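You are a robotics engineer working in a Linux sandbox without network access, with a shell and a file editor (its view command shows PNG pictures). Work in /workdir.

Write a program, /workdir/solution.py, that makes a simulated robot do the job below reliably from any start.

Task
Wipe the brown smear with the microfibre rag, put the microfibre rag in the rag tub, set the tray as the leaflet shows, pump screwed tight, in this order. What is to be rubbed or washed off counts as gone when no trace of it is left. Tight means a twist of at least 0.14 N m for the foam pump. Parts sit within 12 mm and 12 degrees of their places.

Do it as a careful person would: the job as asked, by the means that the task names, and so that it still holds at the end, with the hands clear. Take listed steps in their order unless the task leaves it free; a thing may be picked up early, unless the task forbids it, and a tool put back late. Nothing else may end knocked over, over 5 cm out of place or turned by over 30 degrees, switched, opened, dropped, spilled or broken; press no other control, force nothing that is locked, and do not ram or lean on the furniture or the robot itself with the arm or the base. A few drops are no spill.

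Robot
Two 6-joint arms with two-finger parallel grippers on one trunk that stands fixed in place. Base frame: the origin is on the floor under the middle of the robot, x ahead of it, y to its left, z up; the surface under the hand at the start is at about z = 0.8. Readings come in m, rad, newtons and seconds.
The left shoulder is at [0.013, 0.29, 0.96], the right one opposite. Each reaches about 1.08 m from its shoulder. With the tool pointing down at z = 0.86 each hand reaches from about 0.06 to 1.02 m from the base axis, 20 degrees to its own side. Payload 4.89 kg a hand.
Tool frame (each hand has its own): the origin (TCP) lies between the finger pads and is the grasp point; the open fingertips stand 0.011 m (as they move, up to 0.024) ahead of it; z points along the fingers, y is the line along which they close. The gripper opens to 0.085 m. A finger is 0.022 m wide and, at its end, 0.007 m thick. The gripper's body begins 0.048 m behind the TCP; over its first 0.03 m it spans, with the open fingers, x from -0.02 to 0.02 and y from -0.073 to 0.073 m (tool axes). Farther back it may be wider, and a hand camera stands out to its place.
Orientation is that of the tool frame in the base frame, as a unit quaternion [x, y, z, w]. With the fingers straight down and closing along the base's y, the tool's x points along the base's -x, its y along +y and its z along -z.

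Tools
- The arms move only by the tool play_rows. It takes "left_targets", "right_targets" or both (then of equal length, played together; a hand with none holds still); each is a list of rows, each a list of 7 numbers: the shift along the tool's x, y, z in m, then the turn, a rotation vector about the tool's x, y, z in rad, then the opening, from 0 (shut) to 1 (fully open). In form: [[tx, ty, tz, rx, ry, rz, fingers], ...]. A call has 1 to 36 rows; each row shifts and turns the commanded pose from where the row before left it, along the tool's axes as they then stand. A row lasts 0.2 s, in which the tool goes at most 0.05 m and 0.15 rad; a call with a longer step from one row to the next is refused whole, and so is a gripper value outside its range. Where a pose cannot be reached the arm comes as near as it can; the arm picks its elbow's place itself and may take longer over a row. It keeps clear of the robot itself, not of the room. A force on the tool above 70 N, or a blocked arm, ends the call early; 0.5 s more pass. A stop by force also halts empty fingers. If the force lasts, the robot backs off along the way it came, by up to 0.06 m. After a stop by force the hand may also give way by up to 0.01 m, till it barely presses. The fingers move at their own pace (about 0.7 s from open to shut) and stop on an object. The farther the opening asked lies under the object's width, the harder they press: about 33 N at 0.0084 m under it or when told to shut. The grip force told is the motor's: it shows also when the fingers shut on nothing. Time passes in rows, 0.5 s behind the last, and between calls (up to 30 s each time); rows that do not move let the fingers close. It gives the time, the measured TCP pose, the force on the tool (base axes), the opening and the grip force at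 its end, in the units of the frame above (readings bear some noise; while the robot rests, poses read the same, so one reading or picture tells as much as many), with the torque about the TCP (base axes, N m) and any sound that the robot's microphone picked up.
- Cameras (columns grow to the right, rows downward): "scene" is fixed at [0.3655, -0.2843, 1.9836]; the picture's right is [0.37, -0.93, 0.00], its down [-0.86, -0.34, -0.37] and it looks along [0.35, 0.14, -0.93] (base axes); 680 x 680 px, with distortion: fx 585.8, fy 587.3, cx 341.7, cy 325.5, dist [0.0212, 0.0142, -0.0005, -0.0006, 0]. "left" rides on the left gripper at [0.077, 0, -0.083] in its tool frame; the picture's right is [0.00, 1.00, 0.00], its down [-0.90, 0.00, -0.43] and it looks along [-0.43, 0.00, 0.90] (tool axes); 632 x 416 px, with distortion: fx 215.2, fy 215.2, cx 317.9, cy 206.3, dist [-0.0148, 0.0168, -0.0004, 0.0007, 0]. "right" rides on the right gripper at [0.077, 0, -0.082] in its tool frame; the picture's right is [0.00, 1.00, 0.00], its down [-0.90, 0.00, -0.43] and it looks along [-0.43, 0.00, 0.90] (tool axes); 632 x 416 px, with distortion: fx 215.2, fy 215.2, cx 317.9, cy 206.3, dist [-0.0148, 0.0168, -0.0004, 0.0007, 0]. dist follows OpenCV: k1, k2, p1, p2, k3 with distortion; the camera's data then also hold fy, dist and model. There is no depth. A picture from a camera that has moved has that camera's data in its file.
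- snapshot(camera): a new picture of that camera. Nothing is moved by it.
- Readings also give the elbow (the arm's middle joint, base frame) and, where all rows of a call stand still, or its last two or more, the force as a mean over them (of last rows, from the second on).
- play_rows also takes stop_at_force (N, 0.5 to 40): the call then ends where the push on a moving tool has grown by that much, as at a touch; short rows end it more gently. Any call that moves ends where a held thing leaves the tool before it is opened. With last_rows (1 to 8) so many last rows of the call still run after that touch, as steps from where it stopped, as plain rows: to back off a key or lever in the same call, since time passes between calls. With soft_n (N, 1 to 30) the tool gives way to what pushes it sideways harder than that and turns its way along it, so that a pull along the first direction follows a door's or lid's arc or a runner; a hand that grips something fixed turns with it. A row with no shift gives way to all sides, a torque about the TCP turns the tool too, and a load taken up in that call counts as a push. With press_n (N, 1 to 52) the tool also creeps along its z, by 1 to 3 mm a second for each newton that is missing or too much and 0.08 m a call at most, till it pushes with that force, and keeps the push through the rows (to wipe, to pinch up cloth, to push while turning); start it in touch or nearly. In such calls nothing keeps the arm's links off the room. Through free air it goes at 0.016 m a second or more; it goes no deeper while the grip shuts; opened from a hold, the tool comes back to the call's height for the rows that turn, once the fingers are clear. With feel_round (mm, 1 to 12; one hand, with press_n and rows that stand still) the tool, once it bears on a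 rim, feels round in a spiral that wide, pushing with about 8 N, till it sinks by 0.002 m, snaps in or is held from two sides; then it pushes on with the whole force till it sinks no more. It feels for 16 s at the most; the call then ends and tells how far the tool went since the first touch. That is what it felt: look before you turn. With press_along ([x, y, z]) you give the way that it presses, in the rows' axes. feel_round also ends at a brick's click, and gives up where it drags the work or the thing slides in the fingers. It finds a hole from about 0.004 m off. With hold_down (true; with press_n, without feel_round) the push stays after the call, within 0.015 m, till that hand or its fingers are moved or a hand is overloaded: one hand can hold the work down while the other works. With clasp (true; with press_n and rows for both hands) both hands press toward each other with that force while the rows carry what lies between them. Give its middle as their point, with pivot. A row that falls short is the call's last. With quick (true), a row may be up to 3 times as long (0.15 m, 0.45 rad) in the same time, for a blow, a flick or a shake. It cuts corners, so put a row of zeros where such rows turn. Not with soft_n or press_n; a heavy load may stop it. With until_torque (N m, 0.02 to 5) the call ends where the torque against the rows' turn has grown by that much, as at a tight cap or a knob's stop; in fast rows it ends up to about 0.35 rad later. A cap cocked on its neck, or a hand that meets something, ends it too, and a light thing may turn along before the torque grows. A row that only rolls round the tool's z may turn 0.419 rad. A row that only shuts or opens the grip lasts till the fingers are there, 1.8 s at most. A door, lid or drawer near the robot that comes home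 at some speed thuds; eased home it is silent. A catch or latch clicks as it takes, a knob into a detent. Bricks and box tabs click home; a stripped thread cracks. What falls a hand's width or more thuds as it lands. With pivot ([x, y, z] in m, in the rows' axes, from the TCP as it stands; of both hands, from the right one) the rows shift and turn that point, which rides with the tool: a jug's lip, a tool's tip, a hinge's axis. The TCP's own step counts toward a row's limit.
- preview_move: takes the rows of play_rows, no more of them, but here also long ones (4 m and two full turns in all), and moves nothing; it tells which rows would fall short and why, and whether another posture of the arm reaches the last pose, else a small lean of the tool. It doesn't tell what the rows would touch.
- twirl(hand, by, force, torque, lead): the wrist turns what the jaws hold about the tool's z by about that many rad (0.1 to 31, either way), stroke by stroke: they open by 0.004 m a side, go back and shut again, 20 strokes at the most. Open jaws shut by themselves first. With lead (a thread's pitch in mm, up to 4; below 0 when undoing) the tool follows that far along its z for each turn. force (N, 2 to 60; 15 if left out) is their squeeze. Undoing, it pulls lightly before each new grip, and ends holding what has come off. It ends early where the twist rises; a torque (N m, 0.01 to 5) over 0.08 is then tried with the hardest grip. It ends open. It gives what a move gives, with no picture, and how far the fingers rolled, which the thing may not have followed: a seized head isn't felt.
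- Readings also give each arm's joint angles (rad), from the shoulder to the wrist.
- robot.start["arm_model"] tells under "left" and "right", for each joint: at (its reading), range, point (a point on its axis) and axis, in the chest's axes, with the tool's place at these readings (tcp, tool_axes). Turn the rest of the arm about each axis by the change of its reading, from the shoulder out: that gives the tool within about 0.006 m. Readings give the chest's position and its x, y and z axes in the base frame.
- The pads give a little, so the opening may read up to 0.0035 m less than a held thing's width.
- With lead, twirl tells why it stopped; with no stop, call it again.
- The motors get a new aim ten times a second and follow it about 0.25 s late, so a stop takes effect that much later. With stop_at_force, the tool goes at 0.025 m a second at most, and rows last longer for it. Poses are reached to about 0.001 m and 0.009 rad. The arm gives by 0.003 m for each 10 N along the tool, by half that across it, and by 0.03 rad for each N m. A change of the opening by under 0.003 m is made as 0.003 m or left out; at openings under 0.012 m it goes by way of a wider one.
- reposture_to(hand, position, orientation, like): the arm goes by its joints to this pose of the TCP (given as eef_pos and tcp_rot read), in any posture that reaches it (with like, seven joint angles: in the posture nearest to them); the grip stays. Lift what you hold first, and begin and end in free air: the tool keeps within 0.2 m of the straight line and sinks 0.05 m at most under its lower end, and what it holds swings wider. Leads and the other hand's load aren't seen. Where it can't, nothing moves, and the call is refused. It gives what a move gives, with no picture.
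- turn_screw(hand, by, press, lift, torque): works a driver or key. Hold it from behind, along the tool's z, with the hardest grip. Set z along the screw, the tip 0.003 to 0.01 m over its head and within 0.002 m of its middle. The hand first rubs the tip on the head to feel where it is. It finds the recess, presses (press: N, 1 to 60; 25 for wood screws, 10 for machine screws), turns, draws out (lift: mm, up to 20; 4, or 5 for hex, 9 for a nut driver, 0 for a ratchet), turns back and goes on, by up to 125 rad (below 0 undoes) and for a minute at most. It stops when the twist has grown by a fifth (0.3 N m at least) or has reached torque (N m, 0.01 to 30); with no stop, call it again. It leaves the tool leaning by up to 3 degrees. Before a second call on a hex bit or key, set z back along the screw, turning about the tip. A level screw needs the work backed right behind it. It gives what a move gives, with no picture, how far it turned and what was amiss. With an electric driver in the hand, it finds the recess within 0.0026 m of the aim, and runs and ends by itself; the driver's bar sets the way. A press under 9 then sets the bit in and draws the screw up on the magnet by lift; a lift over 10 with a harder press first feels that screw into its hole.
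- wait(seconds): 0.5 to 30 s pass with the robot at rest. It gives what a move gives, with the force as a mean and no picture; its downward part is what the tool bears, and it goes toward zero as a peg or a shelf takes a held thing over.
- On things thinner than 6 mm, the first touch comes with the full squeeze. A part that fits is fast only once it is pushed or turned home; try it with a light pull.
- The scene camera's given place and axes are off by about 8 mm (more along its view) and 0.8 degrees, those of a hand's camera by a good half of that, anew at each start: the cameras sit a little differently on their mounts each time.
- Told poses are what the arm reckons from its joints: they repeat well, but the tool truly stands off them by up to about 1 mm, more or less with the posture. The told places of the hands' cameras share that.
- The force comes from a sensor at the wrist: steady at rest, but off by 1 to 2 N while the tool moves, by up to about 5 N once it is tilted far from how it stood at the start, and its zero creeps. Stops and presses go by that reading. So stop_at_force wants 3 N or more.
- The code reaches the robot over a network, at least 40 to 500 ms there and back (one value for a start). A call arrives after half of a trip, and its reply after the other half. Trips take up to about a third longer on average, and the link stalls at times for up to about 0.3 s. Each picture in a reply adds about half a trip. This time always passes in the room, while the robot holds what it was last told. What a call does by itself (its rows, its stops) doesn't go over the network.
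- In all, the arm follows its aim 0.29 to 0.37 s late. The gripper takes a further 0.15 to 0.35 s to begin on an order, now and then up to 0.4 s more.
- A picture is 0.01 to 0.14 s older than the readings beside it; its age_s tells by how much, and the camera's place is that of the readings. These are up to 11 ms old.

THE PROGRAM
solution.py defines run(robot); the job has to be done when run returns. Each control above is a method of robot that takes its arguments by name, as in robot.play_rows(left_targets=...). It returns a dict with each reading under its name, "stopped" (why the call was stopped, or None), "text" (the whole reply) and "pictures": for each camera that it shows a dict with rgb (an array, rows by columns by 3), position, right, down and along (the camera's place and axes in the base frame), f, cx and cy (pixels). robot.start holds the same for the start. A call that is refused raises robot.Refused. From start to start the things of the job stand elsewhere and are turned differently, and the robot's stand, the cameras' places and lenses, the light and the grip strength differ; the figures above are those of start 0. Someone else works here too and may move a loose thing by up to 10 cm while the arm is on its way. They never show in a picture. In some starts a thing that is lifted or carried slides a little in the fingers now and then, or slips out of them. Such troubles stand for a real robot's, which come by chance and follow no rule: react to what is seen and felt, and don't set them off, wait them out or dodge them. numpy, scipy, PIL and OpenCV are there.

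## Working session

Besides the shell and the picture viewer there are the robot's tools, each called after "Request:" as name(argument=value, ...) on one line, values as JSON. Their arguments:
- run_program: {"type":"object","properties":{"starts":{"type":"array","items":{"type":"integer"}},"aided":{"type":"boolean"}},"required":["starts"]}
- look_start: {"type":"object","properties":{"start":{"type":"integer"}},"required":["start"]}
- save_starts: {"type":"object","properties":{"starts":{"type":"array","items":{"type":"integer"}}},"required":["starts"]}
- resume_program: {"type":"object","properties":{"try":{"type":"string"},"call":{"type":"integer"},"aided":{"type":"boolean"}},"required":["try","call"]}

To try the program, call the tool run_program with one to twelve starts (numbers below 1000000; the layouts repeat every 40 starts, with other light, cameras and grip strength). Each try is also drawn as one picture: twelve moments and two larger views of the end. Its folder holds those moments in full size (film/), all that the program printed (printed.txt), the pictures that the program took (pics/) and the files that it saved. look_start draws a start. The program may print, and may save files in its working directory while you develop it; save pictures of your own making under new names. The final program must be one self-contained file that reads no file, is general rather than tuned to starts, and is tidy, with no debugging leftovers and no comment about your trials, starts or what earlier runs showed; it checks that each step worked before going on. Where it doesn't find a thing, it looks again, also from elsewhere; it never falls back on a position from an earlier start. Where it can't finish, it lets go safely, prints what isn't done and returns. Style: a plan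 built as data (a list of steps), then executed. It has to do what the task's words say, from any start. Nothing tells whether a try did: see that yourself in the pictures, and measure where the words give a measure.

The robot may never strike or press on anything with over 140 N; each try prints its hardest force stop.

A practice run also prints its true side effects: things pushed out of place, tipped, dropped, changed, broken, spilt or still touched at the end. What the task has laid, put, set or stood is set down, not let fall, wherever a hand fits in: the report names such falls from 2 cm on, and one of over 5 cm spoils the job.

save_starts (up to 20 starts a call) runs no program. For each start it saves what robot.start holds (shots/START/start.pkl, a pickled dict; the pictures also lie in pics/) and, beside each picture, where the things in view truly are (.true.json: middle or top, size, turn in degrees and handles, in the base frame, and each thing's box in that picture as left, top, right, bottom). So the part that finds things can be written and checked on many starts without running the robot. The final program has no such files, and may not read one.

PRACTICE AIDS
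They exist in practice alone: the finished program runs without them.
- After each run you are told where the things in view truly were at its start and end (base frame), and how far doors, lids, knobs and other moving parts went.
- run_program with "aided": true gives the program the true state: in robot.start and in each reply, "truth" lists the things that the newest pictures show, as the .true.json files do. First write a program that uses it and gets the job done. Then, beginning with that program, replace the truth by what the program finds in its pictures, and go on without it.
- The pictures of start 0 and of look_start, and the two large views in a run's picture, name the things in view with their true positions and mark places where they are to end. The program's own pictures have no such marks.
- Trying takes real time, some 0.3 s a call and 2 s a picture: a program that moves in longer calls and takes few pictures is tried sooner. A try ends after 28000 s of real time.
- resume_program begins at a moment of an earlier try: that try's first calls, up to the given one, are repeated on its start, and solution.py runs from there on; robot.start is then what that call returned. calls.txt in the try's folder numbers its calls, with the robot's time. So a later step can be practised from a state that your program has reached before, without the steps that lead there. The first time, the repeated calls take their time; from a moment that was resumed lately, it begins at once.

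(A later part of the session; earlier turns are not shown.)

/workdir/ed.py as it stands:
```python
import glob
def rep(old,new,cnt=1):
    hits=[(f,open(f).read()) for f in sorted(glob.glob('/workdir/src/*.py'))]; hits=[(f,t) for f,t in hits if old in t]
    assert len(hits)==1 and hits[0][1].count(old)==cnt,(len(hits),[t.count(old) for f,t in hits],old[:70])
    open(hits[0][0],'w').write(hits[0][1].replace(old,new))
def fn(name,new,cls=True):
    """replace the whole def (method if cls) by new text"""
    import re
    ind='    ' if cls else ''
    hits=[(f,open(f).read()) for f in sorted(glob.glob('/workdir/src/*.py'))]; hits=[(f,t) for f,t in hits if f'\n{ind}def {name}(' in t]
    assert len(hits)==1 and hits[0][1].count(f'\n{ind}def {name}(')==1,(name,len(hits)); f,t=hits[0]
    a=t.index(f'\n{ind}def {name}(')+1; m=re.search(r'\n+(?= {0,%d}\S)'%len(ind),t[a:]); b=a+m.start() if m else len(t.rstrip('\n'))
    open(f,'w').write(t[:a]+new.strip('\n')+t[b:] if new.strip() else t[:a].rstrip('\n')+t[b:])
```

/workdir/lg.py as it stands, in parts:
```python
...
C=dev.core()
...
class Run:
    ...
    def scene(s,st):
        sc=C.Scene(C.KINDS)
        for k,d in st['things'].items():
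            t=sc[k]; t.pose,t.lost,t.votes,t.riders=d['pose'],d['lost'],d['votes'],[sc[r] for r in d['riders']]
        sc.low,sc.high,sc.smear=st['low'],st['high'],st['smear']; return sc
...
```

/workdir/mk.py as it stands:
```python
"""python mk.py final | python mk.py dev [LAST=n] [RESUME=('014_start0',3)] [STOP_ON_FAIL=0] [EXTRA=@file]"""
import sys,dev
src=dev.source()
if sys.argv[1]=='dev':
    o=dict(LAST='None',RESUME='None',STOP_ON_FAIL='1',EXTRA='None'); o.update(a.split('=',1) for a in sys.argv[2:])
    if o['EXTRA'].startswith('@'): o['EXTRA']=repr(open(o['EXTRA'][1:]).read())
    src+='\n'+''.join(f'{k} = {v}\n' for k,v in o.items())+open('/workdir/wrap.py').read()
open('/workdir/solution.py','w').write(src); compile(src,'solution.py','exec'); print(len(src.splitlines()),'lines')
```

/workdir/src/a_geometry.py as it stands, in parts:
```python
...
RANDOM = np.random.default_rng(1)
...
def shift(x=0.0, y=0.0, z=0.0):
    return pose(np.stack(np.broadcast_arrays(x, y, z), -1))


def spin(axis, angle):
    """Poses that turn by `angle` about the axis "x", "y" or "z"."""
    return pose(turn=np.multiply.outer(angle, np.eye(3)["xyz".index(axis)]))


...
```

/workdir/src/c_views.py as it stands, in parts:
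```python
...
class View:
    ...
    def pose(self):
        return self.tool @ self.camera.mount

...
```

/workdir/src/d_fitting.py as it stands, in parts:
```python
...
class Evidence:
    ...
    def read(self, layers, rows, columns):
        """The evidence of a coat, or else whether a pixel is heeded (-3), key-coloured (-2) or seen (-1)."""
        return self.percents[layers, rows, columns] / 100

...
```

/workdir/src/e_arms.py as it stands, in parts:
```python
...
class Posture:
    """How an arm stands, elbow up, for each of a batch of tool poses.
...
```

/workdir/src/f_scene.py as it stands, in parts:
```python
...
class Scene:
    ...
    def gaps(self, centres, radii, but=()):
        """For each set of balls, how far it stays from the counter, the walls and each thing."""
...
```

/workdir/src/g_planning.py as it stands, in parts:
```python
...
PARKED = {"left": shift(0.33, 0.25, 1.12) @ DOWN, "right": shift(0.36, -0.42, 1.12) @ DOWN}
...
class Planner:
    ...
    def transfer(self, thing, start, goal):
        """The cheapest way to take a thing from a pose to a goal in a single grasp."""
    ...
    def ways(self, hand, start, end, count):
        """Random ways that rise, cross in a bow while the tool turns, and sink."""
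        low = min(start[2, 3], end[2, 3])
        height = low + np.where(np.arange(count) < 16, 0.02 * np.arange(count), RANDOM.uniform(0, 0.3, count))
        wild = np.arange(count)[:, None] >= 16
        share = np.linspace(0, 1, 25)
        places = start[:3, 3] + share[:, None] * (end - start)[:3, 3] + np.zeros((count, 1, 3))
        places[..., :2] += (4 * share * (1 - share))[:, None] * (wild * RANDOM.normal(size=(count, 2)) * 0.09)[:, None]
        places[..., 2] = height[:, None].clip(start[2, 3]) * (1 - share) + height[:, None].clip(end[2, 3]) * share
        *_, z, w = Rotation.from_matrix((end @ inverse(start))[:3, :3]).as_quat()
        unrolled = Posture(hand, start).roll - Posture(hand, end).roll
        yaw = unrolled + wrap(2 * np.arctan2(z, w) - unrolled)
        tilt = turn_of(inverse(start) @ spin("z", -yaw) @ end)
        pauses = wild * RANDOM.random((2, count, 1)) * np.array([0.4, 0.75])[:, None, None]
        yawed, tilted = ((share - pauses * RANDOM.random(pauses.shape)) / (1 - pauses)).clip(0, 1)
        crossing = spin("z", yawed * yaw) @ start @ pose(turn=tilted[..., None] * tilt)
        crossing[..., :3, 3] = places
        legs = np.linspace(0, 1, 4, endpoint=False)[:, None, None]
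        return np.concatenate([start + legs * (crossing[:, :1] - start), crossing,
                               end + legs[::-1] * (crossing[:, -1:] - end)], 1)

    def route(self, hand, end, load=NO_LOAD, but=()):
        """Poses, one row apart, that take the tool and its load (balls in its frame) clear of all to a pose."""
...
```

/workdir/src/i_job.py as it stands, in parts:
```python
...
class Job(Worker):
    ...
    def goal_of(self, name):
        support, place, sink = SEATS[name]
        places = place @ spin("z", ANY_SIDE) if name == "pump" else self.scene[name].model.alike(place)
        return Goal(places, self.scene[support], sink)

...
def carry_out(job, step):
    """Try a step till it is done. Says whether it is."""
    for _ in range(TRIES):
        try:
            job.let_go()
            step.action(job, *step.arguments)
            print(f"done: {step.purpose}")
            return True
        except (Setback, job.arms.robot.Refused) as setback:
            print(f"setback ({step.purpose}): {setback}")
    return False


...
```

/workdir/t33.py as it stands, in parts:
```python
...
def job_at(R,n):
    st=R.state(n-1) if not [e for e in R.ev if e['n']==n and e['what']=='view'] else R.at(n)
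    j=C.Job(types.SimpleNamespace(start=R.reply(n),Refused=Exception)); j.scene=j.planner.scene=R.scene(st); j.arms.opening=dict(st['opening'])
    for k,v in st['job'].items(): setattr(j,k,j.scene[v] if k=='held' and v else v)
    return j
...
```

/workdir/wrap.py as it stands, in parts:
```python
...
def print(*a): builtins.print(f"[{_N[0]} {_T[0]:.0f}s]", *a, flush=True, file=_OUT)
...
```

```bash
cd /workdir && cat mock.py && cat wrap.py && cat ev.sh && cat fin.py
```

```text
"""kinematic dry run of the plan on true layouts: python mock.py 'range(40)' [v]"""
import dev,truth,pickle,sys,time,numpy as np,builtins,traceback
C=dev.core(); FIX=pickle.load(open('fixed.pkl','rb')); V=len(sys.argv)>2
BEL=pickle.load(open('beliefs.pkl','rb'))
class Robot:
    class Refused(Exception): pass
    def __init__(s):
        s.T={h:C.PARKED[h].copy() for h in C.HANDS}; s.w={h:.085 for h in C.HANDS}; s.t=0; s.turn=0; s.twisting=False; s.obj={h:0 for h in C.HANDS}; s.start=s.read(); s.minease=1
    def read(s,stopped=None):
        o=dict(stopped=stopped,time=s.t)
        for h in C.HANDS: o.update({h+'_eef_pos':s.T[h][:3,3],h+'_tcp_rot':C.Rotation.from_matrix(s.T[h][:3,:3]).as_quat(),h+'_width':s.w[h],h+'_ft_torque':[0,0,.3*(s.turn>9.4 and s.w[h]<.04 and s.twisting)],h+'_grasp_force':9})
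        return o
    def play_rows(s,**kw):
        h='left' if 'left_targets' in kw else 'right'; stopped=None; s.t+=.9
        assert 1<=len(kw[h+'_targets'])<=36
        for r in kw[h+'_targets']:
            assert C.norm(r[:3])<=.05 and C.norm(r[3:6])<=.15 and 0<=r[6]<=1,r
            s.T[h]=s.T[h]@C.pose(r[:3],r[3:6]); s.t+=.2; s.w[h]=max(r[6]*.085,s.obj[h] if r[6]*.085<s.obj[h] else 0)
            if r[6]*.085>s.obj[h]+.001 and s.w[h]>0 and s.closed.get(h): s.obj[h]=0; s.closed[h]=False; s.twisting=False
            if r[6]*.085<s.obj[h]: s.closed[h]=True
            s.minease=min(s.minease,C.Posture(h,s.T[h]).ease)
            if 'until_torque' in kw:
                s.turn+=r[5]; s.twisting=True
                if s.turn>9.4: stopped='torque'; break
        if 'stop_at_force' in kw and s.closed.get(h) and s.obj[h]!=.007: stopped='touch'
        return s.read(stopped)
class FV:
    def __init__(s,tool): s.tool=tool
def view(a,h): a.robot.t+=.5; return FV(a.tool(h))
C.Arms.view=view; C.Scene.review=lambda *a,**k:None; C.Scene.track=lambda s,t,v:True; C.Scene.track_in_hand=lambda *a:True
C.Scene.locate=lambda s,t,v,**k:setattr(t,'lost',False) or True; C.Scene.agreement=lambda *a:(1,1); C.Scene.traces=lambda s,v:np.zeros((0,2)); C.Worker.read_label=lambda s,t:None
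close=C.Worker.close_on
def close_on(s,h,t,tool,w,q): s.arms.robot.obj[h]=w; return close(s,h,t,tool,w,q)
C.Worker.close_on=close_on
take=C.Worker.take; NOTE=[]
def take2(s,t,tr):
    T=t.pose@tr.grasp; tl=np.degrees(C.lean(T@C.DOWN))
    if V or tr.cost>2.5 or (tr.goal.support is None and not len(s.scene.smear)): NOTE.append(f"{t.name[:9]}:{tr.hand[0]} c{tr.cost:.1f} t{tl:.0f}{'' if tr.goal.support else ' aside'}")
    take(s,t,tr)
    d=(s.arms.tool(tr.hand)-T)[:2,3]
    if t.kind=='bottle': NOTE.append(f'bottle@{tr.goal.places[0,0,3]:.2f}')
    if t.kind=='pump' and (tr.cost>2.5 or abs(d).max()>.01): NOTE.append(f'pump w{tr.width} c{tr.cost:.1f} t{tl:.0f} out{d.round(2)}')
C.Worker.take=take2
drag=C.Worker.drag
def drag2(s,t,w): NOTE.append(f'drag {t.name} {w[:2].round(2)}'); return drag(s,t,w)
C.Worker.drag=drag2
sf=C.Arms.set_fingers
def sf2(a,h,w,rows=1,**o):
    if w==0: a.robot.obj[h]=.007
    return sf(a,h,w,rows,**o)
C.Arms.set_fingers=sf2
C.print=lambda *a:NOTE.append(' '.join(map(str,a))) if not a[0].startswith(('done','the pump is tight')) else None
def make(s):
    r=Robot(); r.closed={}; j=C.Job(r); sc=j.scene; tt=dev.true_things(C,s); T=truth.things(s); sm=np.array(T['brown smear'][0]['centre'][:2])
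    for t in sc.things.values():
        m=[i for i,(k,W) in enumerate(tt) if k==t.kind]
        if m: t.move_to(tt.pop(m[0])[1])
    for t in sc.things.values():
        if t.pose is not None and t.kind!='pump': t.pose=t.model.grounded(t.pose,.8)
    sc['leaflet'].move_to(FIX[s]['leaflet'] if s in FIX else C.shift(*(sm+[.265,-.29]),.8)); sc['stand'].move_to(FIX[s]['stand'] if s in FIX else C.shift(*(sm+[.192,-.522]),.8))
    sc.low,sc.high=sm+[-.34,-.985],sm+[.503,.413]
    if s in BEL:
        for k in ('pump','stand','leaflet'): sc[k].move_to(BEL[s]['poses'][k])
    G=C.GRID.reshape(-1,2); full=G[np.max((G-sm)@(E:=C.ConvexHull(C.SMEAR_OUTLINE).equations)[:,:2].T+E[:,2],1)<0]
    def patch(views,paints,level,but,near=None):
        if 'smear' in paints: return full[sc.gaps(C.raised(full,.802)[:,None],0.)[:,3:].min(-1)>0]
        W=sc['tub'].pose if getattr(j,'stowed',0) else sc['tray'].pose
        return G[(np.abs(C.apply(C.inverse(W),C.raised(G,.8))[:,:2])<[.09,.05]).all(1)]
    sc.patch_of=patch; sc.smear=full; sc.locate_smear=lambda v:1; j.rag=patch(0,['rag'],0,0)
    ot=j.hold_over
    def ot2(t): j.stowed=1; NOTE.append(j.hand[0]+'>'+t.name); return ot(t)
    j.hold_over=ot2
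    return j
if __name__=='__main__':
  for s in eval(sys.argv[1]):
    NOTE.clear(); j=make(s); c0=time.process_time(); C.TRIES=1
    try:
        for st in C.PLAN[1:]:
            if not C.carry_out(j,st): break
    except Exception: NOTE.append(traceback.format_exc()[-600:])
    print(s,f'{j.arms.robot.t:.0f}s cpu {time.process_time()-c0:.0f} ease {j.arms.robot.minease:.1f}','; '.join(NOTE),flush=True)


# ================================================================== DEV WRAPPER
import copy, builtins, pickle, time, traceback
_LOG, _EV, _N, _T = [], [], [0], [0.0]
_OUT = open('out.txt', 'w')
def print(*a): builtins.print(f"[{_N[0]} {_T[0]:.0f}s]", *a, flush=True, file=_OUT)
class _Spy:
    def __init__(s, robot): s._r = robot; s.start = robot.start; s.Refused = robot.Refused
    def __getattr__(s, name):
        f = getattr(s._r, name)
        def g(**kw):
            if _N[0] > 620: raise RuntimeError('too many calls')
            o = f(**kw); _N[0] += 1; _T[0] = o.get('time', _T[0])
            _LOG.append(dict(n=_N[0], name=name, kw=kw, reply={k: v for k, v in o.items() if k != 'pictures'},
                             cam={h: {k: v for k, v in c.items() if k != 'rgb'} for h, c in (o.get('pictures') or {}).items()}))
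            if o.get('stopped') and not ({'stop_at_force', 'until_torque'} & set(kw)): print('STOPPED', o['stopped'])
            return o
        return g
def _state(job):
    sc = job.scene
    return dict(n=_N[0], things={k: dict(pose=t.pose, lost=t.lost, riders=[r.name for r in t.riders], votes=t.votes) for k, t in sc.things.items()},
                low=sc.low.copy(), high=sc.high.copy(), smear=sc.smear, opening=dict(job.arms.opening),
                cams={h: dict(mount=c.mount, told_mount=c.told_mount, counter_colour=c.counter_colour) for h, c in job.arms.cameras.items()},
                job={k: (v.name if isinstance(v, Thing) else copy.deepcopy(v)) for k, v in vars(job).items() if k not in ('arms', 'scene', 'planner')})
def _restore(job, st):
    sc = job.scene
    for k, d in st['things'].items():
        t = sc[k]; t.pose, t.lost, t.votes, t.riders = d['pose'], d['lost'], d['votes'], [sc[r] for r in d['riders']]
    sc.low, sc.high, sc.smear = st['low'], st['high'], st['smear']; job.arms.opening = dict(st['opening'])
    for k, v in st['job'].items(): setattr(job, k, sc[v] if k == 'held' and v else v)
def _spy_method(cls, name):
    f = getattr(cls, name)
    def g(self, thing, *a, **k):
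        before = _state(_JOB[0]); out = f(self, thing, *a, **k)
        _EV.append(dict(what=name, n=_N[0], thing=thing.name, state=before, after=thing.pose, out=out, votes=thing.votes)); return out
    setattr(cls, name, g)
_JOB = []
for _m in ('track', 'track_in_hand', 'locate'): _spy_method(Scene, _m)
_view = Arms.view
def _view2(self, hand):
    v = _view(self, hand); _EV.append(dict(what='view', n=_N[0], hand=hand, state=_state(_JOB[0]))); return v
Arms.view = _view2
_take = Worker.take
def _take2(self, thing, tr):
    t = thing.pose @ tr.grasp
    print(f"take {thing.name} {tr.hand} cost {tr.cost:.2f} w {tr.width} tilt {np.degrees(lean(t @ DOWN)):.0f} roll {Posture(tr.hand, t).roll:.1f} to {tr.goal.support}"); return _take(self, thing, tr)
Worker.take = _take2
def run(robot):
    spy = _Spy(robot)
    if RESUME:
        old = pickle.load(open(f'/workdir/runs/{RESUME[0]}/log.pkl', 'rb')); spy.start = {}
        for l in old['log']:
            if l['n'] <= dict(old['steps'])[RESUME[1]]['n']: spy.start.update(l['reply'])
    else: _LOG.append(dict(n=0, name='start', kw={}, reply={k: v for k, v in robot.start.items() if k != 'pictures'}, cam={}))
    job = Job(spy); _JOB.append(job); steps = []; first = 0; t0 = time.time(); c0 = time.process_time()
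    if RESUME:
        old = pickle.load(open(f'/workdir/runs/{RESUME[0]}/log.pkl', 'rb')); first = RESUME[1]; st = dict(old['steps'])[first]
        _restore(job, st); _N[0] = st['n']
        for h in HANDS:
            l = [l for l in old['log'] if h in l['cam']][0]; r = [k for k in old['log'] if k['n'] == l['n'] - 1][0]['reply']
            c = job.arms.cameras[h] = Camera(dict(l['cam'][h], rgb=np.zeros((416, 632, 3))), pose(r[h + '_eef_pos'], Rotation.from_quat(r[h + '_tcp_rot']).as_rotvec()))
            vars(c).update(st['cams'][h])
        _LOG.extend(l for l in old['log'] if l['n'] <= st['n']); steps = [s for s in old['steps'] if s[0] < first]
    def dump(): pickle.dump(dict(log=_LOG, ev=_EV, steps=steps, end=_state(job), resume=RESUME), open('log.pkl', 'wb'))
    try:
        bad = []
        for k, step in list(enumerate(PLAN))[first:LAST]:
            steps.append((k, _state(job)))
            if not carry_out(job, step):
                bad.append(step.purpose)
                if STOP_ON_FAIL or k == 0: break
            dump()
        steps.append((k + 1, _state(job)))
        if EXTRA: exec(EXTRA, globals(), dict(job=job, robot=spy))
        print('NOT DONE', bad, 'real', round(time.time() - t0), 'cpu', round(time.process_time() - c0))
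    except Exception:
        print(traceback.format_exc()); builtins.print('CRASH', traceback.format_exc().splitlines()[-1])
    try: dump()
    except Exception as e: builtins.print('dump failed', e)
#!/bin/bash
# only the unusual lines
for d in runs/$1_start*; do echo -n "${d#*start}: "; grep -v "done: \|\] take " $d/out.txt | sed -e 's/ miniature//g; s/setback //; s/the //g; s/ [0-9]*s\]/]/; s/pump is tight after/tight/; s/, under a twist of//; s/ m from where it was//; s/NOT DONE \[\] //; s/ m above its place//' | tr '\n' ';' | cut -c1-${W:-700}; echo; done
"""end errors (mm / deg) against the true tray, from the last truth in an aided log"""
from lg import *
SH={'bottle':'bot','pump':'pump','dish':'dish','soap':'soap','right glass':'rg','left glass':'lg','right cover':'rc','left cover':'lc','block':'blk','orange miniature':'or','blue miniature':'bl','pink miniature':'pk'}
for d in sorted(sum([glob.glob(f'runs/{a}*/log.pkl') for a in sys.argv[1:]],[])):
    R=Run(d.split('/')[1]); last={}
    for n in sorted(R.log):
        tr=R.log[n]['reply'].get('truth') or []
        for k in {t['name'] for t in tr}:
            ts=[t for t in tr if t['name']==k]
            if k in dev.KIND and (len(ts)>1 or dev.KIND[k] not in('glass','cover')): last[dev.KIND[k]]=ts
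    if 'tray' not in last: continue
    P={'tray':dev.true_pose(C,last['tray'][0])}; o=[]
    for name,(sup,place,_) in C.SEATS.items():
        P[name]=P[sup]@(C.shift(z=.0175) if name=='pump' else place); k=C.KINDS[name]; m=C.MODELS[k]
        if k not in last: continue
        e=min(m.error(dev.true_pose(C,t),P[name]) for t in last[k])
        o.append(f"{SH[name]} {e[0]*1000:.0f}/{np.degrees(e[1]):.0f}" if e[0]<.03 else '')
    print(R.name,' '.join(o))
```

```bash
cd /workdir && export OMP_NUM_THREADS=1 && cat > t34.py <<'EOF'
from t33 import *
R=Run('028_start1046')
print(open('runs/028_start1046/out.txt').read()[-2500:])
EOF
python t34.py; ls runs/028_start1046 | head -20
```

```text
[24 48s] done: find the things
[27 79s] take right cover left cost 0.26 w 0.058 tilt 0 roll -0.1 to None
[41 100s] take left cover left cost 0.15 w 0.058 tilt 0 roll -0.3 to None
[63 138s] done: clear the smear
[81 209s] done: wipe the smear
[90 225s] done: put the rag in the tub
[96 238s] done: leave the tub in its place
[96 238s] done: leave the tray in its place
[102 252s] take bottle right cost 0.09 w 0.054 tilt 0 roll 1.0 to the tray
[114 271s] done: stand the bottle on the tray
[122 293s] take pump right cost 1.67 w 0.0366 tilt 48 roll 2.1 to the bottle
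[137 328s] done: put the pump in the bottle
[181 441s] the pump is tight after 9.5 rad, under a twist of 0.26 N m
[184 449s] done: screw the pump tight
[186 454s] take bottle right cost 2.45 w 0.054 tilt 40 roll -1.2 to the tray
[199 477s] done: put the bottle in its place
[201 481s] take dish right cost 0.80 w 0.078 tilt 10 roll -0.5 to the tray
[213 502s] done: put the dish in its place
[215 509s] take soap right cost 1.89 w 0.0376 tilt 40 roll 2.7 to the dish
[227 533s] done: put the soap in its place
[230 542s] take right glass left cost 0.88 w 0.05 tilt 20 roll 2.3 to the tray
[242 562s] done: put the right glass in its place
[245 573s] take left glass left cost 1.03 w 0.05 tilt 20 roll -2.6 to the tray
[257 592s] done: put the left glass in its place
[260 601s] take right cover right cost 0.38 w 0.058 tilt 0 roll -0.4 to the right glass
[274 625s] done: put the right cover in its place
[277 633s] take left cover left cost 0.32 w 0.058 tilt 0 roll -0.0 to the left glass
[291 658s] done: put the left cover in its place
[294 665s] take block right cost 0.18 w 0.042 tilt 0 roll -0.5 to the tray
[306 686s] done: put the block in its place
[309 691s] setback (put the orange miniature in its place): no free way for the right hand
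[309 691s] setback (put the orange miniature in its place): no free way for the right hand
[312 704s] take orange miniature right cost 2.05 w 0.027 tilt 40 roll 2.8 to the block
[322 732s] the orange miniature has caught 0.014 m above its place
[327 741s] done: put the orange miniature in its place
[331 747s] take blue miniature right cost 0.06 w 0.027 tilt 0 roll -2.0 to the block
[343 767s] done: put the blue miniature in its place
[347 772s] take pink miniature right cost 0.07 w 0.027 tilt 0 roll -2.1 to the block
[359 792s] done: put the pink miniature in its place
[363 799s] done: check the tray
[364 803s] done: clear the hands
[364 803s] NOT DONE [] real 1071 cpu 72

calls.txt
film
film.png
log.pkl
out.txt
pics
printed.txt
solution.py
```

```bash
cd /workdir && export OMP_NUM_THREADS=1 && cat > t34.py <<'EOF'
from t33 import *
R=Run('028_start1046')
j=job_at(R,309); p=j.planner; th=j.scene['orange miniature']
tr=p.transfer(th,th.pose,j.goal_of('orange miniature')); print(tr.cost,tr.hand)
end=th.pose@tr.grasp@C.shift(z=-C.STAND_OFF)
ok=0
for k in range(10):
    try: p.route(tr.hand,end); ok+=1
    except C.NoWay: pass
print('case',ok,'/10')
# random far pairs
rng=np.random.default_rng(1); bad=0; N=0; import time; t0=time.time()
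def rnd(hand):
    while True:
        T=C.shift(rng.uniform(.45,1.08),rng.uniform(-.7,.5),rng.uniform(.88,1.0))@C.spin('z',rng.uniform(-3.14,3.14))@C.spin('y',rng.uniform(0,1.1))@C.spin('z',rng.choice([0,np.pi]))@C.DOWN
        P=C.Posture(hand,T)
        if 0.1<P.ease<.9 and p.gaps(hand,T,.06).min()>.012: return T
j.arms.readings['left_eef_pos']=C.PARKED['left'][:3,3]; j.arms.readings['left_tcp_rot']=[0,1,0,0]
for k in range(120):
    a,b=rnd('right'),rnd('right'); j.arms.readings['right_eef_pos']=a[:3,3]; j.arms.readings['right_tcp_rot']=C.Rotation.from_matrix(a[:3,:3]).as_quat()
    try: p.route('right',b)
    except C.NoWay: bad+=1; print(k,end=' ')
print('bad',bad,'/120',time.time()-t0)
EOF
python t34.py
```

```text
2.049206132054035 right
case 1 /10
bad 0 /120 9.179631233215332
```

```bash
cd /workdir && export OMP_NUM_THREADS=1 && python - <<'EOF'
from ed import *
rep('''        places[..., :2] += (4 * share * (1 - share))[:, None] * (wild * RANDOM.normal(size=(count, 2)) * 0.09)[:, None]
''','''        bows = wild * (RANDOM.normal(size=(count, 2)) * 0.09 - RANDOM.random((count, 1)) ** 3 * [0.25, 0])
        places[..., :2] += np.sqrt(4 * share * (1 - share))[:, None] * bows[:, None]
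''')
EOF
python t34.py
```

```text
2.049206132054035 right
case 10 /10
bad 0 /120 8.815168380737305
```

```bash
cd /workdir && export OMP_NUM_THREADS=1 && python - <<'EOF'
from ed import *
rep('np.sqrt(4 * share * (1 - share))[:, None] * bows','(4 * share * (1 - share))[:, None] * bows')
rep('"""Random ways that rise, cross in a bow while the tool turns, and sink."""','"""Random ways that rise, cross in a bow (some drawn in toward the robot) while the tool turns, and sink."""')
EOF
python t34.py; python lint.py
```

```text
2.049206132054035 right
case 10 /10
bad 0 /120 9.47857141494751
unused def run
unused def run
long 10 199
```

```bash
cd /workdir && export OMP_NUM_THREADS=1 && python - <<'EOF'
from ed import *
rep('except (Setback, job.arms.robot.Refused) as setback:','except (Setback, job.arms.robot.Refused, ValueError, LookupError, cv2.error) as setback:')
EOF
sed -i 's/C.Scene.track=lambda s,t,v:True/C.Scene.track=lambda s,t,v,g=0:True/' mock.py
(python mock.py 'range(0,40,4)' > m0.txt 2>&1 &) ; python mock.py 'range(2,40,4)' > m1.txt 2>&1; sleep 20; cat m0.txt m1.txt | cut -c1-230; python mk.py dev STOP_ON_FAIL=0
```

```text
0 627s cpu 16 ease 0.3 l>tub; l>tub; bottle@0.08
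4 618s cpu 16 ease 0.1 l>tub; l>tub; bottle@0.08
8 620s cpu 16 ease 0.1 l>tub; l>tub; bottle@0.08
12 597s cpu 17 ease 0.3 l>tub; l>tub; bottle@0.08
16 610s cpu 18 ease 0.0 l>tub; l>tub; bottle@0.08
20 613s cpu 19 ease 0.2 l>tub; l>tub; bottle@0.08; pump:r c2.5 t8; pump w0.0366 c2.5 t8 out[-0.  0.]
24 617s cpu 16 ease 0.0 l>tub; l>tub; bottle@0.08
28 671s cpu 22 ease -0.1 l>tub; l>tub; bottle:r c1.3 t20 aside; bottle@0.51; bottle@0.08; pump:r c3.8 t23; pump w0.0366 c3.8 t23 out[-0. -0.]
32 672s cpu 18 ease -0.1 l>tub; l>tub; bottle@0.04; pump:r c3.2 t36; pump w0.0366 c3.2 t36 out[-0. -0.]; bottle@0.08; soap:r c2.4 t10 aside
36 589s cpu 15 ease 0.1 l>tub; l>tub; bottle@0.08; pump:r c2.5 t16; pump w0.0366 c2.5 t16 out[ 0. -0.]
2 639s cpu 23 ease 0.3 l>tub; l>tub; bottle@0.08; pump:r c6.0 t16; pump w0.025 c6.0 t16 out[ 0. -0.]
6 701s cpu 18 ease 0.4 drag tub [0.   0.04]; l>tub; l>tub; drag tub [-0.   -0.04]; bottle@-0.04; bottle:l c2.5 t40; bottle@0.08
10 630s cpu 18 ease -0.0 drag tub [-0.    0.04]; l>tub; l>tub; drag tub [ 0.   -0.04]; bottle@0.08
14 631s cpu 23 ease 0.1 l>tub; l>tub; bottle@0.08; pump:r c3.1 t16; pump w0.0366 c3.1 t16 out[ 0. -0.]
18 641s cpu 24 ease 0.0 l>tub; l>tub; bottle@0.08; pump:r c2.5 t3 aside
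22 609s cpu 26 ease 0.6 l>tub; l>tub; bottle@0.08; pump:r c5.3 t36; pump w0.0314 c5.3 t36 out[-0.09  0.08]
26 641s cpu 18 ease -0.0 l>tub; l>tub; bottle@0.04; pump:r c2.6 t33; pump w0.0366 c2.6 t33 out[0. 0.]; bottle@0.08
30 612s cpu 15 ease 0.4 l>tub; l>tub; bottle@0.08
34 659s cpu 20 ease 0.0 l>tub; l>tub; bottle@0.08; pump:r c2.7 t22 aside; pump w0.0366 c2.7 t22 out[-0. -0.]
38 617s cpu 15 ease 0.5 l>tub; l>tub; bottle@0.08
2302 lines
```

Request:
run_program(starts=[1057,1040,1041,1045,1047,1050,1067,1072], aided=true)

```text
start 1057: the program ran to its end; ended at 717 s after 331 calls; force stops 0; side effects: none; picture: runs/029_start1057/film.png
truly, at the start (base frame, m): microfibre rag middle [0.612, -0.152, 0.807], its own corners [[0.51, -0.106, 0.805], [0.506, -0.118, 0.808], [0.704, -0.101, 0.807], [0.709, -0.099, 0.805]], 53% lying open; brown smear middle [0.578, 0.135, 0.8], turned -90.0 degrees; tub top [0.74, 0.361, 0.804], turned -56.0 degrees; guest tray middle [0.616, -0.152, 0.812], turned -94.0 degrees; foam wash bottle middle [0.739, -0.483, 0.862], turned -147.0 degrees; miniature block middle [0.648, -0.574, 0.812], turned -169.0 degrees; body lotion miniature middle [0.828, -0.411, 0.841], turned 74.0 degrees; mouth rinse miniature middle [0.585, -0.42, 0.841], turned -165.0 degrees; face gel miniature middle [0.413, -0.486, 0.841], turned 73.0 degrees; tooth glass middle [0.823, 0.192, 0.843], turned -89.0 degrees; glass cover middle [0.615, 0.123, 0.808], turned -83.0 degrees; tooth glass middle [0.876, 0.1, 0.843], turned -92.0 degrees; glass cover middle [0.756, 0.098, 0.808], turned 57.0 degrees; china dish middle [0.489, -0.471, 0.808], turned -62.0 degrees; guest soap middle [0.849, -0.558, 0.811], turned -144.0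 degrees; foam pump middle [0.694, -0.367, 0.83], turned 81.0 degrees
truly, at the end (base frame, m): microfibre rag middle [0.743, 0.371, 0.817], its own corners [[0.675, 0.376, 0.805], [0.653, 0.36, 0.807], [0.749, 0.429, 0.805], [0.747, 0.412, 0.807]], 32% lying open; tub top [0.74, 0.361, 0.804], turned -56.0 degrees; guest tray middle [0.616, -0.152, 0.812], turned -94.0 degrees; foam wash bottle middle [0.702, -0.16, 0.866], turned -94.0 degrees; miniature block middle [0.538, -0.148, 0.816], turned -94.0 degrees; body lotion miniature middle [0.541, -0.109, 0.85], turned -94.0 degrees; mouth rinse miniature middle [0.539, -0.149, 0.85], turned -94.0 degrees; face gel miniature middle [0.536, -0.188, 0.85], turned -93.0 degrees; tooth glass middle [0.628, -0.242, 0.847], turned -113.0 degrees; glass cover middle [0.642, -0.065, 0.884], turned -114.0 degrees; tooth glass middle [0.642, -0.065, 0.847], turned -123.0 degrees; glass cover middle [0.627, -0.242, 0.884], turned 37.0 degrees; china dish middle [0.616, -0.152, 0.812], turned 86.0 degrees; guest soap middle [0.617, -0.153, 0.819], turned -92.0 degrees; foam pump middle [0.694, -0.159, 0.904], turned -93.0 degrees; pump stand middle [0.711, -0.376, 0.851], turned -103.0 degrees

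start 1040: the program ran to its end; ended at 757 s after 338 calls; force stops 0; side effects: none; picture: runs/029_start1040/film.png
truly, at the start (base frame, m): microfibre rag middle [0.696, -0.151, 0.807], its own corners [[0.589, -0.116, 0.805], [0.586, -0.128, 0.808], [0.782, -0.09, 0.807], [0.786, -0.088, 0.805]], 53% lying open; brown smear middle [0.678, 0.135, 0.8], turned -90.0 degrees; tub top [0.733, 0.368, 0.804], turned -75.0 degrees; guest tray middle [0.7, -0.151, 0.812], turned -88.0 degrees; foam wash bottle middle [0.96, -0.454, 0.862], turned -127.0 degrees; miniature block middle [0.699, -0.393, 0.812], turned -114.0 degrees; body lotion miniature middle [1.042, -0.546, 0.841], turned -170.0 degrees; mouth rinse miniature middle [0.891, -0.454, 0.841], turned 96.0 degrees; face gel miniature middle [0.521, -0.405, 0.841], turned 45.0 degrees; tooth glass middle [0.884, 0.131, 0.843], turned -58.0 degrees; glass cover middle [0.793, 0.135, 0.808], turned -66.0 degrees; tooth glass middle [0.99, 0.126, 0.843], turned 9.0 degrees; glass cover middle [0.687, 0.146, 0.808], turned -147.0 degrees; china dish middle [0.696, -0.54, 0.808], turned 92.0 degrees; guest soap middle [0.724, -0.677, 0.811], turned 68.0 degrees; foam pump middle [0.802, -0.525, 0.811], turned -30.0 degrees
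truly, at the end (base frame, m): microfibre rag middle [0.734, 0.372, 0.817], its own corners [[0.673, 0.376, 0.805], [0.658, 0.323, 0.805], [0.733, 0.437, 0.806], [0.74, 0.428, 0.806]], 32% lying open; tub top [0.733, 0.368, 0.804], turned -75.0 degrees; guest tray middle [0.7, -0.151, 0.812], turned -89.0 degrees; foam wash bottle middle [0.784, -0.149, 0.866], turned -88.0 degrees; miniature block middle [0.621, -0.153, 0.816], turned -89.0 degrees; body lotion miniature middle [0.621, -0.112, 0.85], turned -83.0 degrees; mouth rinse miniature middle [0.621, -0.153, 0.85], turned -90.0 degrees; face gel miniature middle [0.622, -0.192, 0.85], turned -87.0 degrees; tooth glass middle [0.717, -0.239, 0.847], turned -74.0 degrees; glass cover middle [0.717, -0.24, 0.884], turned -111.0 degrees; tooth glass middle [0.716, -0.064, 0.847], turned 0.0 degrees; glass cover middle [0.715, -0.064, 0.884], turned 165.0 degrees; china dish middle [0.7, -0.151, 0.812], turned 91.0 degrees; guest soap middle [0.703, -0.151, 0.819], turned 91.0 degrees; foam pump middle [0.776, -0.149, 0.904], turned -88.0 degrees

start 1041: the program ran to its end; ended at 928 s after 470 calls; force stops 0; side effects: none; picture: runs/029_start1041/film.png
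truly, at the start (base frame, m): microfibre rag middle [0.664, -0.097, 0.807], its own corners [[0.558, -0.059, 0.805], [0.555, -0.071, 0.808], [0.752, -0.039, 0.807], [0.756, -0.037, 0.805]], 53% lying open; brown smear middle [0.578, 0.185, 0.8], turned -90.0 degrees; tub top [0.729, 0.362, 0.804], turned -89.0 degrees; guest tray middle [0.668, -0.097, 0.812], turned -90.0 degrees; foam wash bottle middle [0.785, -0.438, 0.862], turned 43.0 degrees; miniature block middle [0.589, -0.347, 0.812], turned 84.0 degrees; body lotion miniature middle [0.593, -0.47, 0.841], turned -34.0 degrees; mouth rinse miniature middle [0.615, -0.558, 0.841], turned -105.0 degrees; face gel miniature middle [0.459, -0.364, 0.841], turned 70.0 degrees; tooth glass middle [0.738, 0.109, 0.843], turned -78.0 degrees; glass cover middle [0.586, 0.151, 0.808], turned -25.0 degrees; tooth glass middle [0.687, 0.196, 0.843], turned 169.0 degrees; glass cover middle [0.916, 0.2, 0.808], turned -31.0 degrees; china dish middle [0.638, -0.655, 0.808], turned -125.0 degrees; guest soap middle [0.789, -0.586, 0.811], turned -134.0 degrees; foam pump middle [0.918, -0.502, 0.811], turned 82.0 degrees
truly, at the end (base frame, m): microfibre rag middle [0.725, 0.374, 0.816], its own corners [[0.708, 0.408, 0.806], [0.692, 0.394, 0.805], [0.727, 0.436, 0.806], [0.724, 0.433, 0.805]], 33% lying open; tub top [0.731, 0.369, 0.804], turned -92.0 degrees; guest tray middle [0.668, -0.097, 0.812], turned -90.0 degrees; foam wash bottle middle [0.753, -0.098, 0.866], turned -90.0 degrees; miniature block middle [0.59, -0.098, 0.816], turned 91.0 degrees; body lotion miniature middle [0.589, -0.058, 0.85], turned -89.0 degrees; mouth rinse miniature middle [0.591, -0.098, 0.85], turned -87.0 degrees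; face gel miniature middle [0.591, -0.139, 0.85], turned -90.0 degrees; tooth glass middle [0.688, -0.185, 0.847], turned -100.0 degrees; glass cover middle [0.686, -0.009, 0.884], turned -26.0 degrees; tooth glass middle [0.686, -0.008, 0.847], turned 174.0 degrees; glass cover middle [0.688, -0.185, 0.884], turned -48.0 degrees; china dish middle [0.668, -0.097, 0.812], turned -90.0 degrees; guest soap middle [0.669, -0.096, 0.819], turned -90.0 degrees; foam pump middle [0.745, -0.098, 0.904], turned -89.0 degrees

start 1045: the program ran to its end; ended at 708 s after 336 calls; force stops 0; side effects: none; picture: runs/029_start1045/film.png
truly, at the start (base frame, m): microfibre rag middle [0.552, -0.109, 0.807], its own corners [[0.445, -0.075, 0.805], [0.442, -0.088, 0.808], [0.637, -0.047, 0.807], [0.641, -0.045, 0.805]], 53% lying open; brown smear middle [0.578, 0.185, 0.8], turned -90.0 degrees; tub top [0.742, 0.39, 0.804], turned -98.0 degrees; guest tray middle [0.556, -0.109, 0.812], turned -88.0 degrees; foam wash bottle middle [0.926, -0.409, 0.862], turned 95.0 degrees; miniature block middle [0.479, -0.411, 0.812], turned -97.0 degrees; body lotion miniature middle [0.645, -0.505, 0.841], turned -68.0 degrees; mouth rinse miniature middle [0.756, -0.447, 0.841], turned -99.0 degrees; face gel miniature middle [0.759, -0.544, 0.841], turned 140.0 degrees; tooth glass middle [0.794, 0.123, 0.843], turned -15.0 degrees; glass cover middle [0.559, 0.149, 0.808], turned -16.0 degrees; tooth glass middle [0.858, 0.229, 0.843], turned -53.0 degrees; glass cover middle [0.677, 0.138, 0.808], turned 136.0 degrees; china dish middle [0.608, -0.335, 0.808], turned 137.0 degrees; guest soap middle [0.912, -0.54, 0.811], turned -58.0 degrees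; foam pump middle [0.631, -0.564, 0.811], turned -91.0 degrees
truly, at the end (base frame, m): microfibre rag middle [0.743, 0.395, 0.817], its own corners [[0.713, 0.433, 0.805], [0.699, 0.423, 0.805], [0.791, 0.449, 0.805], [0.78, 0.433, 0.805]], 33% lying open; tub top [0.742, 0.39, 0.804], turned -98.0 degrees; guest tray middle [0.556, -0.109, 0.812], turned -88.0 degrees; foam wash bottle middle [0.637, -0.102, 0.866], turned -88.0 degrees; miniature block middle [0.478, -0.112, 0.816], turned -88.0 degrees; body lotion miniature middle [0.476, -0.072, 0.85], turned -86.0 degrees; mouth rinse miniature middle [0.478, -0.112, 0.85], turned -89.0 degrees; face gel miniature middle [0.479, -0.151, 0.85], turned -88.0 degrees; tooth glass middle [0.578, -0.197, 0.847], turned -40.0 degrees; glass cover middle [0.57, -0.019, 0.884], turned -31.0 degrees; tooth glass middle [0.571, -0.019, 0.847], turned -82.0 degrees; glass cover middle [0.577, -0.197, 0.884], turned 87.0 degrees; china dish middle [0.555, -0.108, 0.812], turned 92.0 degrees; guest soap middle [0.556, -0.108, 0.819], turned -88.0 degrees; foam pump middle [0.629, -0.102, 0.904], turned -84.0 degrees

start 1047: the program ran to its end; ended at 803 s after 361 calls; force stops 0; side effects: none; picture: runs/029_start1047/film.png
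truly, at the start (base frame, m): microfibre rag middle [0.579, 0.014, 0.807], its own corners [[0.474, 0.054, 0.805], [0.471, 0.042, 0.808], [0.668, 0.07, 0.807], [0.672, 0.072, 0.805]], 53% lying open; brown smear middle [0.578, 0.285, 0.8], turned -90.0 degrees; tub top [0.64, 0.533, 0.804], turned -78.0 degrees; guest tray middle [0.583, 0.014, 0.812], turned -91.0 degrees; foam wash bottle middle [0.785, -0.407, 0.862], turned 97.0 degrees; miniature block middle [0.59, -0.402, 0.812], turned 82.0 degrees; body lotion miniature middle [0.588, -0.257, 0.841], turned 47.0 degrees; mouth rinse miniature middle [0.439, -0.265, 0.841], turned -111.0 degrees; face gel miniature middle [0.515, -0.198, 0.841], turned 177.0 degrees; tooth glass middle [0.779, 0.251, 0.843], turned 174.0 degrees; glass cover middle [0.658, 0.245, 0.808], turned -67.0 degrees; tooth glass middle [0.721, 0.362, 0.843], turned 6.0 degrees; glass cover middle [0.56, 0.345, 0.808], turned 61.0 degrees; china dish middle [0.366, -0.323, 0.808], turned 82.0 degrees; guest soap middle [0.879, -0.469, 0.811], turned -115.0 degrees; foam pump middle [0.704, -0.386, 0.811], turned 126.0 degrees
truly, at the end (base frame, m): microfibre rag middle [0.642, 0.525, 0.816], its own corners [[0.683, 0.482, 0.806], [0.688, 0.504, 0.805], [0.631, 0.464, 0.805], [0.638, 0.469, 0.805]], 33% lying open; tub top [0.64, 0.533, 0.804], turned -78.0 degrees; guest tray middle [0.583, 0.014, 0.812], turned -91.0 degrees; foam wash bottle middle [0.668, 0.013, 0.866], turned -92.0 degrees; miniature block middle [0.505, 0.015, 0.816], turned 89.0 degrees; body lotion miniature middle [0.505, 0.055, 0.85], turned -91.0 degrees; mouth rinse miniature middle [0.505, 0.014, 0.85], turned -89.0 degrees; face gel miniature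 middle [0.505, -0.026, 0.85], turned -93.0 degrees; tooth glass middle [0.6, 0.102, 0.847], turned 164.0 degrees; glass cover middle [0.599, -0.075, 0.884], turned -93.0 degrees; tooth glass middle [0.6, -0.075, 0.847], turned -32.0 degrees; glass cover middle [0.599, 0.101, 0.884], turned 41.0 degrees; china dish middle [0.583, 0.014, 0.812], turned 89.0 degrees; guest soap middle [0.584, 0.014, 0.819], turned -92.0 degrees; foam pump middle [0.661, 0.012, 0.904], turned -89.0 degrees

start 1050: the program ran to its end; ended at 747 s after 343 calls; force stops 0; side effects: none; picture: runs/029_start1050/film.png
truly, at the start (base frame, m): microfibre rag middle [0.72, -0.014, 0.807], its own corners [[0.616, 0.028, 0.805], [0.613, 0.016, 0.808], [0.81, 0.041, 0.807], [0.814, 0.042, 0.805]], 53% lying open; brown smear middle [0.628, 0.285, 0.8], turned -90.0 degrees; tub top [0.686, 0.418, 0.804], turned -86.0 degrees; guest tray middle [0.724, -0.014, 0.812], turned -92.0 degrees; foam wash bottle middle [0.683, -0.445, 0.862], turned 36.0 degrees; miniature block middle [0.545, -0.531, 0.812], turned 116.0 degrees; body lotion miniature middle [0.879, -0.381, 0.841], turned 121.0 degrees; mouth rinse miniature middle [0.38, -0.252, 0.841], turned -110.0 degrees; face gel miniature middle [0.677, -0.263, 0.841], turned 90.0 degrees; tooth glass middle [0.592, 0.216, 0.843], turned 64.0 degrees; glass cover middle [0.713, 0.242, 0.808], turned 78.0 degrees; tooth glass middle [0.93, 0.292, 0.843], turned -33.0 degrees; glass cover middle [0.8, 0.25, 0.808], turned 4.0 degrees; china dish middle [0.828, -0.486, 0.808], turned -101.0 degrees; guest soap middle [0.971, -0.352, 0.811], turned 162.0 degrees; foam pump middle [0.514, -0.277, 0.811], turned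 -32.0 degrees
truly, at the end (base frame, m): microfibre rag middle [0.692, 0.406, 0.813], its own corners [[0.719, 0.374, 0.805], [0.765, 0.364, 0.812], [0.66, 0.356, 0.805], [0.666, 0.357, 0.805]], 39% lying open; tub top [0.685, 0.425, 0.804], turned -85.0 degrees; guest tray middle [0.724, -0.014, 0.812], turned -92.0 degrees; foam wash bottle middle [0.808, -0.018, 0.866], turned -93.0 degrees; miniature block middle [0.646, -0.011, 0.816], turned 88.0 degrees; body lotion miniature middle [0.648, 0.029, 0.85], turned -91.0 degrees; mouth rinse miniature middle [0.646, -0.01, 0.85], turned -91.0 degrees; face gel miniature middle [0.645, -0.051, 0.85], turned -91.0 degrees; tooth glass middle [0.746, 0.073, 0.847], turned 53.0 degrees; glass cover middle [0.739, -0.104, 0.884], turned 49.0 degrees; tooth glass middle [0.739, -0.103, 0.847], turned -12.0 degrees; glass cover middle [0.746, 0.074, 0.884], turned -10.0 degrees; china dish middle [0.725, -0.014, 0.812], turned -92.0 degrees; guest soap middle [0.724, -0.013, 0.819], turned 88.0 degrees; foam pump middle [0.801, -0.018, 0.904], turned -94.0 degrees

start 1067: the program ran to its end; ended at 763 s after 379 calls; force stops 0; side effects: none; picture: runs/029_start1067/film.png
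truly, at the start (base frame, m): microfibre rag middle [0.531, -0.206, 0.807], its own corners [[0.425, -0.171, 0.805], [0.422, -0.183, 0.808], [0.617, -0.146, 0.807], [0.622, -0.144, 0.805]], 53% lying open; brown smear middle [0.578, 0.085, 0.8], turned -90.0 degrees; tub top [0.716, 0.306, 0.804], turned -73.0 degrees; guest tray middle [0.535, -0.206, 0.812], turned -89.0 degrees; foam wash bottle middle [0.412, -0.551, 0.862], turned -42.0 degrees; miniature block middle [0.399, -0.437, 0.812], turned -20.0 degrees; body lotion miniature middle [0.58, -0.462, 0.841], turned -46.0 degrees; mouth rinse miniature middle [0.707, -0.532, 0.841], turned 53.0 degrees; face gel miniature middle [0.607, -0.512, 0.841], turned -90.0 degrees; tooth glass middle [0.752, -0.008, 0.843], turned 55.0 degrees; glass cover middle [0.624, 0.015, 0.808], turned -59.0 degrees; tooth glass middle [0.83, 0.102, 0.843], turned 39.0 degrees; glass cover middle [0.533, 0.102, 0.808], turned -86.0 degrees; china dish middle [0.658, -0.611, 0.808], turned -149.0 degrees; guest soap middle [0.853, -0.612, 0.811], turned 133.0 degrees; foam pump middle [0.797, -0.387, 0.826], turned 0.0 degrees
truly, at the end (base frame, m): microfibre rag middle [0.718, 0.314, 0.818], its own corners [[0.675, 0.339, 0.805], [0.674, 0.324, 0.805], [0.723, 0.382, 0.807], [0.721, 0.382, 0.805]], 30% lying open; tub top [0.719, 0.312, 0.804], turned -74.0 degrees; guest tray middle [0.535, -0.206, 0.812], turned -89.0 degrees; foam wash bottle middle [0.62, -0.205, 0.866], turned -88.0 degrees; miniature block middle [0.456, -0.209, 0.816], turned 91.0 degrees; body lotion miniature middle [0.456, -0.17, 0.85], turned -88.0 degrees; mouth rinse miniature middle [0.456, -0.209, 0.85], turned -93.0 degrees;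 face gel miniature middle [0.457, -0.249, 0.85], turned -90.0 degrees; tooth glass middle [0.551, -0.115, 0.847], turned 33.0 degrees; glass cover middle [0.555, -0.293, 0.884], turned -70.0 degrees; tooth glass middle [0.555, -0.294, 0.847], turned 9.0 degrees; glass cover middle [0.55, -0.115, 0.884], turned -86.0 degrees; china dish middle [0.535, -0.207, 0.812], turned 91.0 degrees; guest soap middle [0.534, -0.207, 0.819], turned 91.0 degrees; foam pump middle [0.612, -0.205, 0.904], turned -89.0 degrees

start 1072: the program ran to its end; ended at 921 s after 363 calls; force stops 0; side effects: none; picture: runs/029_start1072/film.png
truly, at the start (base frame, m): microfibre rag middle [0.779, -0.037, 0.807], its own corners [[0.672, -0.003, 0.805], [0.669, -0.016, 0.808], [0.864, 0.024, 0.807], [0.868, 0.026, 0.805]], 53% lying open; brown smear middle [0.728, 0.235, 0.8], turned -90.0 degrees; tub top [0.761, 0.469, 0.804], turned -57.0 degrees; guest tray middle [0.783, -0.037, 0.812], turned -88.0 degrees; foam wash bottle middle [0.791, -0.355, 0.862], turned 15.0 degrees; miniature block middle [0.855, -0.431, 0.812], turned -3.0 degrees; body lotion miniature middle [0.661, -0.259, 0.841], turned -4.0 degrees; mouth rinse miniature middle [1.007, -0.462, 0.841], turned 20.0 degrees; face gel miniature middle [0.602, -0.296, 0.841], turned -45.0 degrees; tooth glass middle [0.71, 0.212, 0.843], turned 71.0 degrees; glass cover middle [0.83, 0.237, 0.808], turned 100.0 degrees; tooth glass middle [0.923, 0.301, 0.843], turned -90.0 degrees; glass cover middle [1.013, 0.295, 0.808], turned -167.0 degrees; china dish middle [0.675, -0.523, 0.808], turned -115.0 degrees; guest soap middle [0.997, -0.351, 0.811], turned -3.0 degrees; foam pump middle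 [0.869, -0.328, 0.817], turned 37.0 degrees
truly, at the end (base frame, m): microfibre rag middle [0.755, 0.481, 0.816], its own corners [[0.716, 0.512, 0.805], [0.714, 0.5, 0.808], [0.771, 0.555, 0.806], [0.772, 0.538, 0.805]], 34% lying open; tub top [0.761, 0.474, 0.804], turned -59.0 degrees; guest tray middle [0.783, -0.037, 0.812], turned -88.0 degrees; foam wash bottle middle [0.868, -0.035, 0.866], turned -88.0 degrees; miniature block middle [0.705, -0.042, 0.816], turned 92.0 degrees; body lotion miniature middle [0.703, -0.002, 0.85], turned -88.0 degrees; mouth rinse miniature middle [0.704, -0.042, 0.85], turned -80.0 degrees; face gel miniature middle [0.706, -0.082, 0.85], turned -89.0 degrees; tooth glass middle [0.798, 0.053, 0.847], turned 62.0 degrees; glass cover middle [0.806, -0.126, 0.884], turned 88.0 degrees; tooth glass middle [0.805, -0.126, 0.847], turned -113.0 degrees; glass cover middle [0.799, 0.053, 0.884], turned -174.0 degrees; china dish middle [0.783, -0.039, 0.812], turned -88.0 degrees; guest soap middle [0.782, -0.039, 0.819], turned 93.0 degrees; foam pump middle [0.86, -0.035, 0.904], turned -83.0 degrees
```

```bash
cd /workdir && export OMP_NUM_THREADS=1 && W=1200 ./ev.sh 029; python fin.py 029
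```

```text
1040: [169] tight 9.5 rad 0.43 N m;[338] real 1003 cpu 63;

1041: [142] pump has caught 0.017;[144] pump has caught 0.018;[146] pump has caught 0.017;[148] pump has caught 0.017;[150] pump has caught 0.017;[152] pump has caught 0.017;[154] pump has caught 0.016;[156] pump has caught 0.017;[158] pump has caught 0.017;[165] pump has caught 0.072;[167] pump has caught 0.018;[169] pump has caught 0.018;[171] pump has caught 0.018;[173] pump has caught 0.018;[175] pump has caught 0.018;[177] pump has caught 0.017;[179] pump has caught 0.018;[181] pump has caught 0.018;[188] pump has caught 0.018;[190] pump has caught 0.019;[192] pump has caught 0.018;[194] pump has caught 0.019;[196] pump has caught 0.018;[198] pump has caught 0.019;[200] pump has caught 0.018;[202] pump has caught 0.018;[204] pump has caught 0.018;[205] (put pump in bottle): pump will not go down into its place;[217] pump is 0.013;[307] tight 9.5 rad 0.34 N m;[470] real 1196 cpu 87;

1045: [175] tight 9.4 rad 0.26 N m;[336] real 919 cpu 61;

1047: [184] tight 9.5 rad 0.44 N m;[361] real 1004 cpu 67;

1050: [178] tight 9.5 rad 0.34 N m;[212] right glass is 0.059;[343] real 983 cpu 62;

1057: [108] pump has caught 0.014;[161] tight 9.4 rad 0.44 N m;[331] real 912 cpu 64;

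1067: [174] tight 9.5 rad 0.52 N m;[247] right cover has caught 0.020;[253] right cover has caught 0.012;[259] right cover has caught 0.016;[260] (put right cover in its place): right cover will not go down into its place;[379] real 1055 cpu 70;

1072: [168] tight 9.5 rad 0.45 N m;[363] real 1155 cpu 72;

029_start1040 bot 1/1 pump 1/1 dish 0/0 soap 3/0 rg 2/0 lg 2/0 rc 2/0 lc 3/0 blk 1/0 or 1/6 bl 1/1 pk 1/2
029_start1041 bot 1/0 pump 1/1 dish 0/0 soap 1/0 rg 3/0 lg 1/0 rc 3/0 lc 1/0 blk 2/1 or 1/1 bl 3/3 pk 3/0
029_start1045 bot 6/0 pump 6/4 dish 1/0 soap 1/0 rg 1/0 lg 1/0 rc 1/0 lc 1/0 blk 1/0 or 1/2 bl 1/1 pk 1/0
029_start1047 bot 1/1 pump 1/2 dish 0/0 soap 1/1 rg 1/0 lg 2/0 rc 1/0 lc 4/0 blk 1/0 or 1/0 bl 2/2 pk 3/2
029_start1050 bot 1/1 pump 1/2 dish 1/0 soap 1/0 rg 1/0 lg 2/0 rc 1/0 lc 2/0 blk 1/0 or 2/1 bl 2/1 pk 2/1
029_start1057 bot 3/0 pump 2/1 dish 0/0 soap 1/2 rg 1/0 lg 2/0 rc 1/0 lc 3/0 blk 2/0 or 3/0 bl 3/0 pk 3/1
029_start1067 bot 1/1 pump 0/0 dish 1/0 soap 1/0 rg 1/0 lg 2/0 rc 2/0 lc 2/0 blk 2/0 or 3/1 bl 2/4 pk 2/1
029_start1072 bot 1/0 pump 1/5 dish 2/0 soap 2/1 rg 2/0 lg 1/0 rc 3/0 lc 2/0 blk 3/0 or 2/0 bl 2/8 pk 2/1
```

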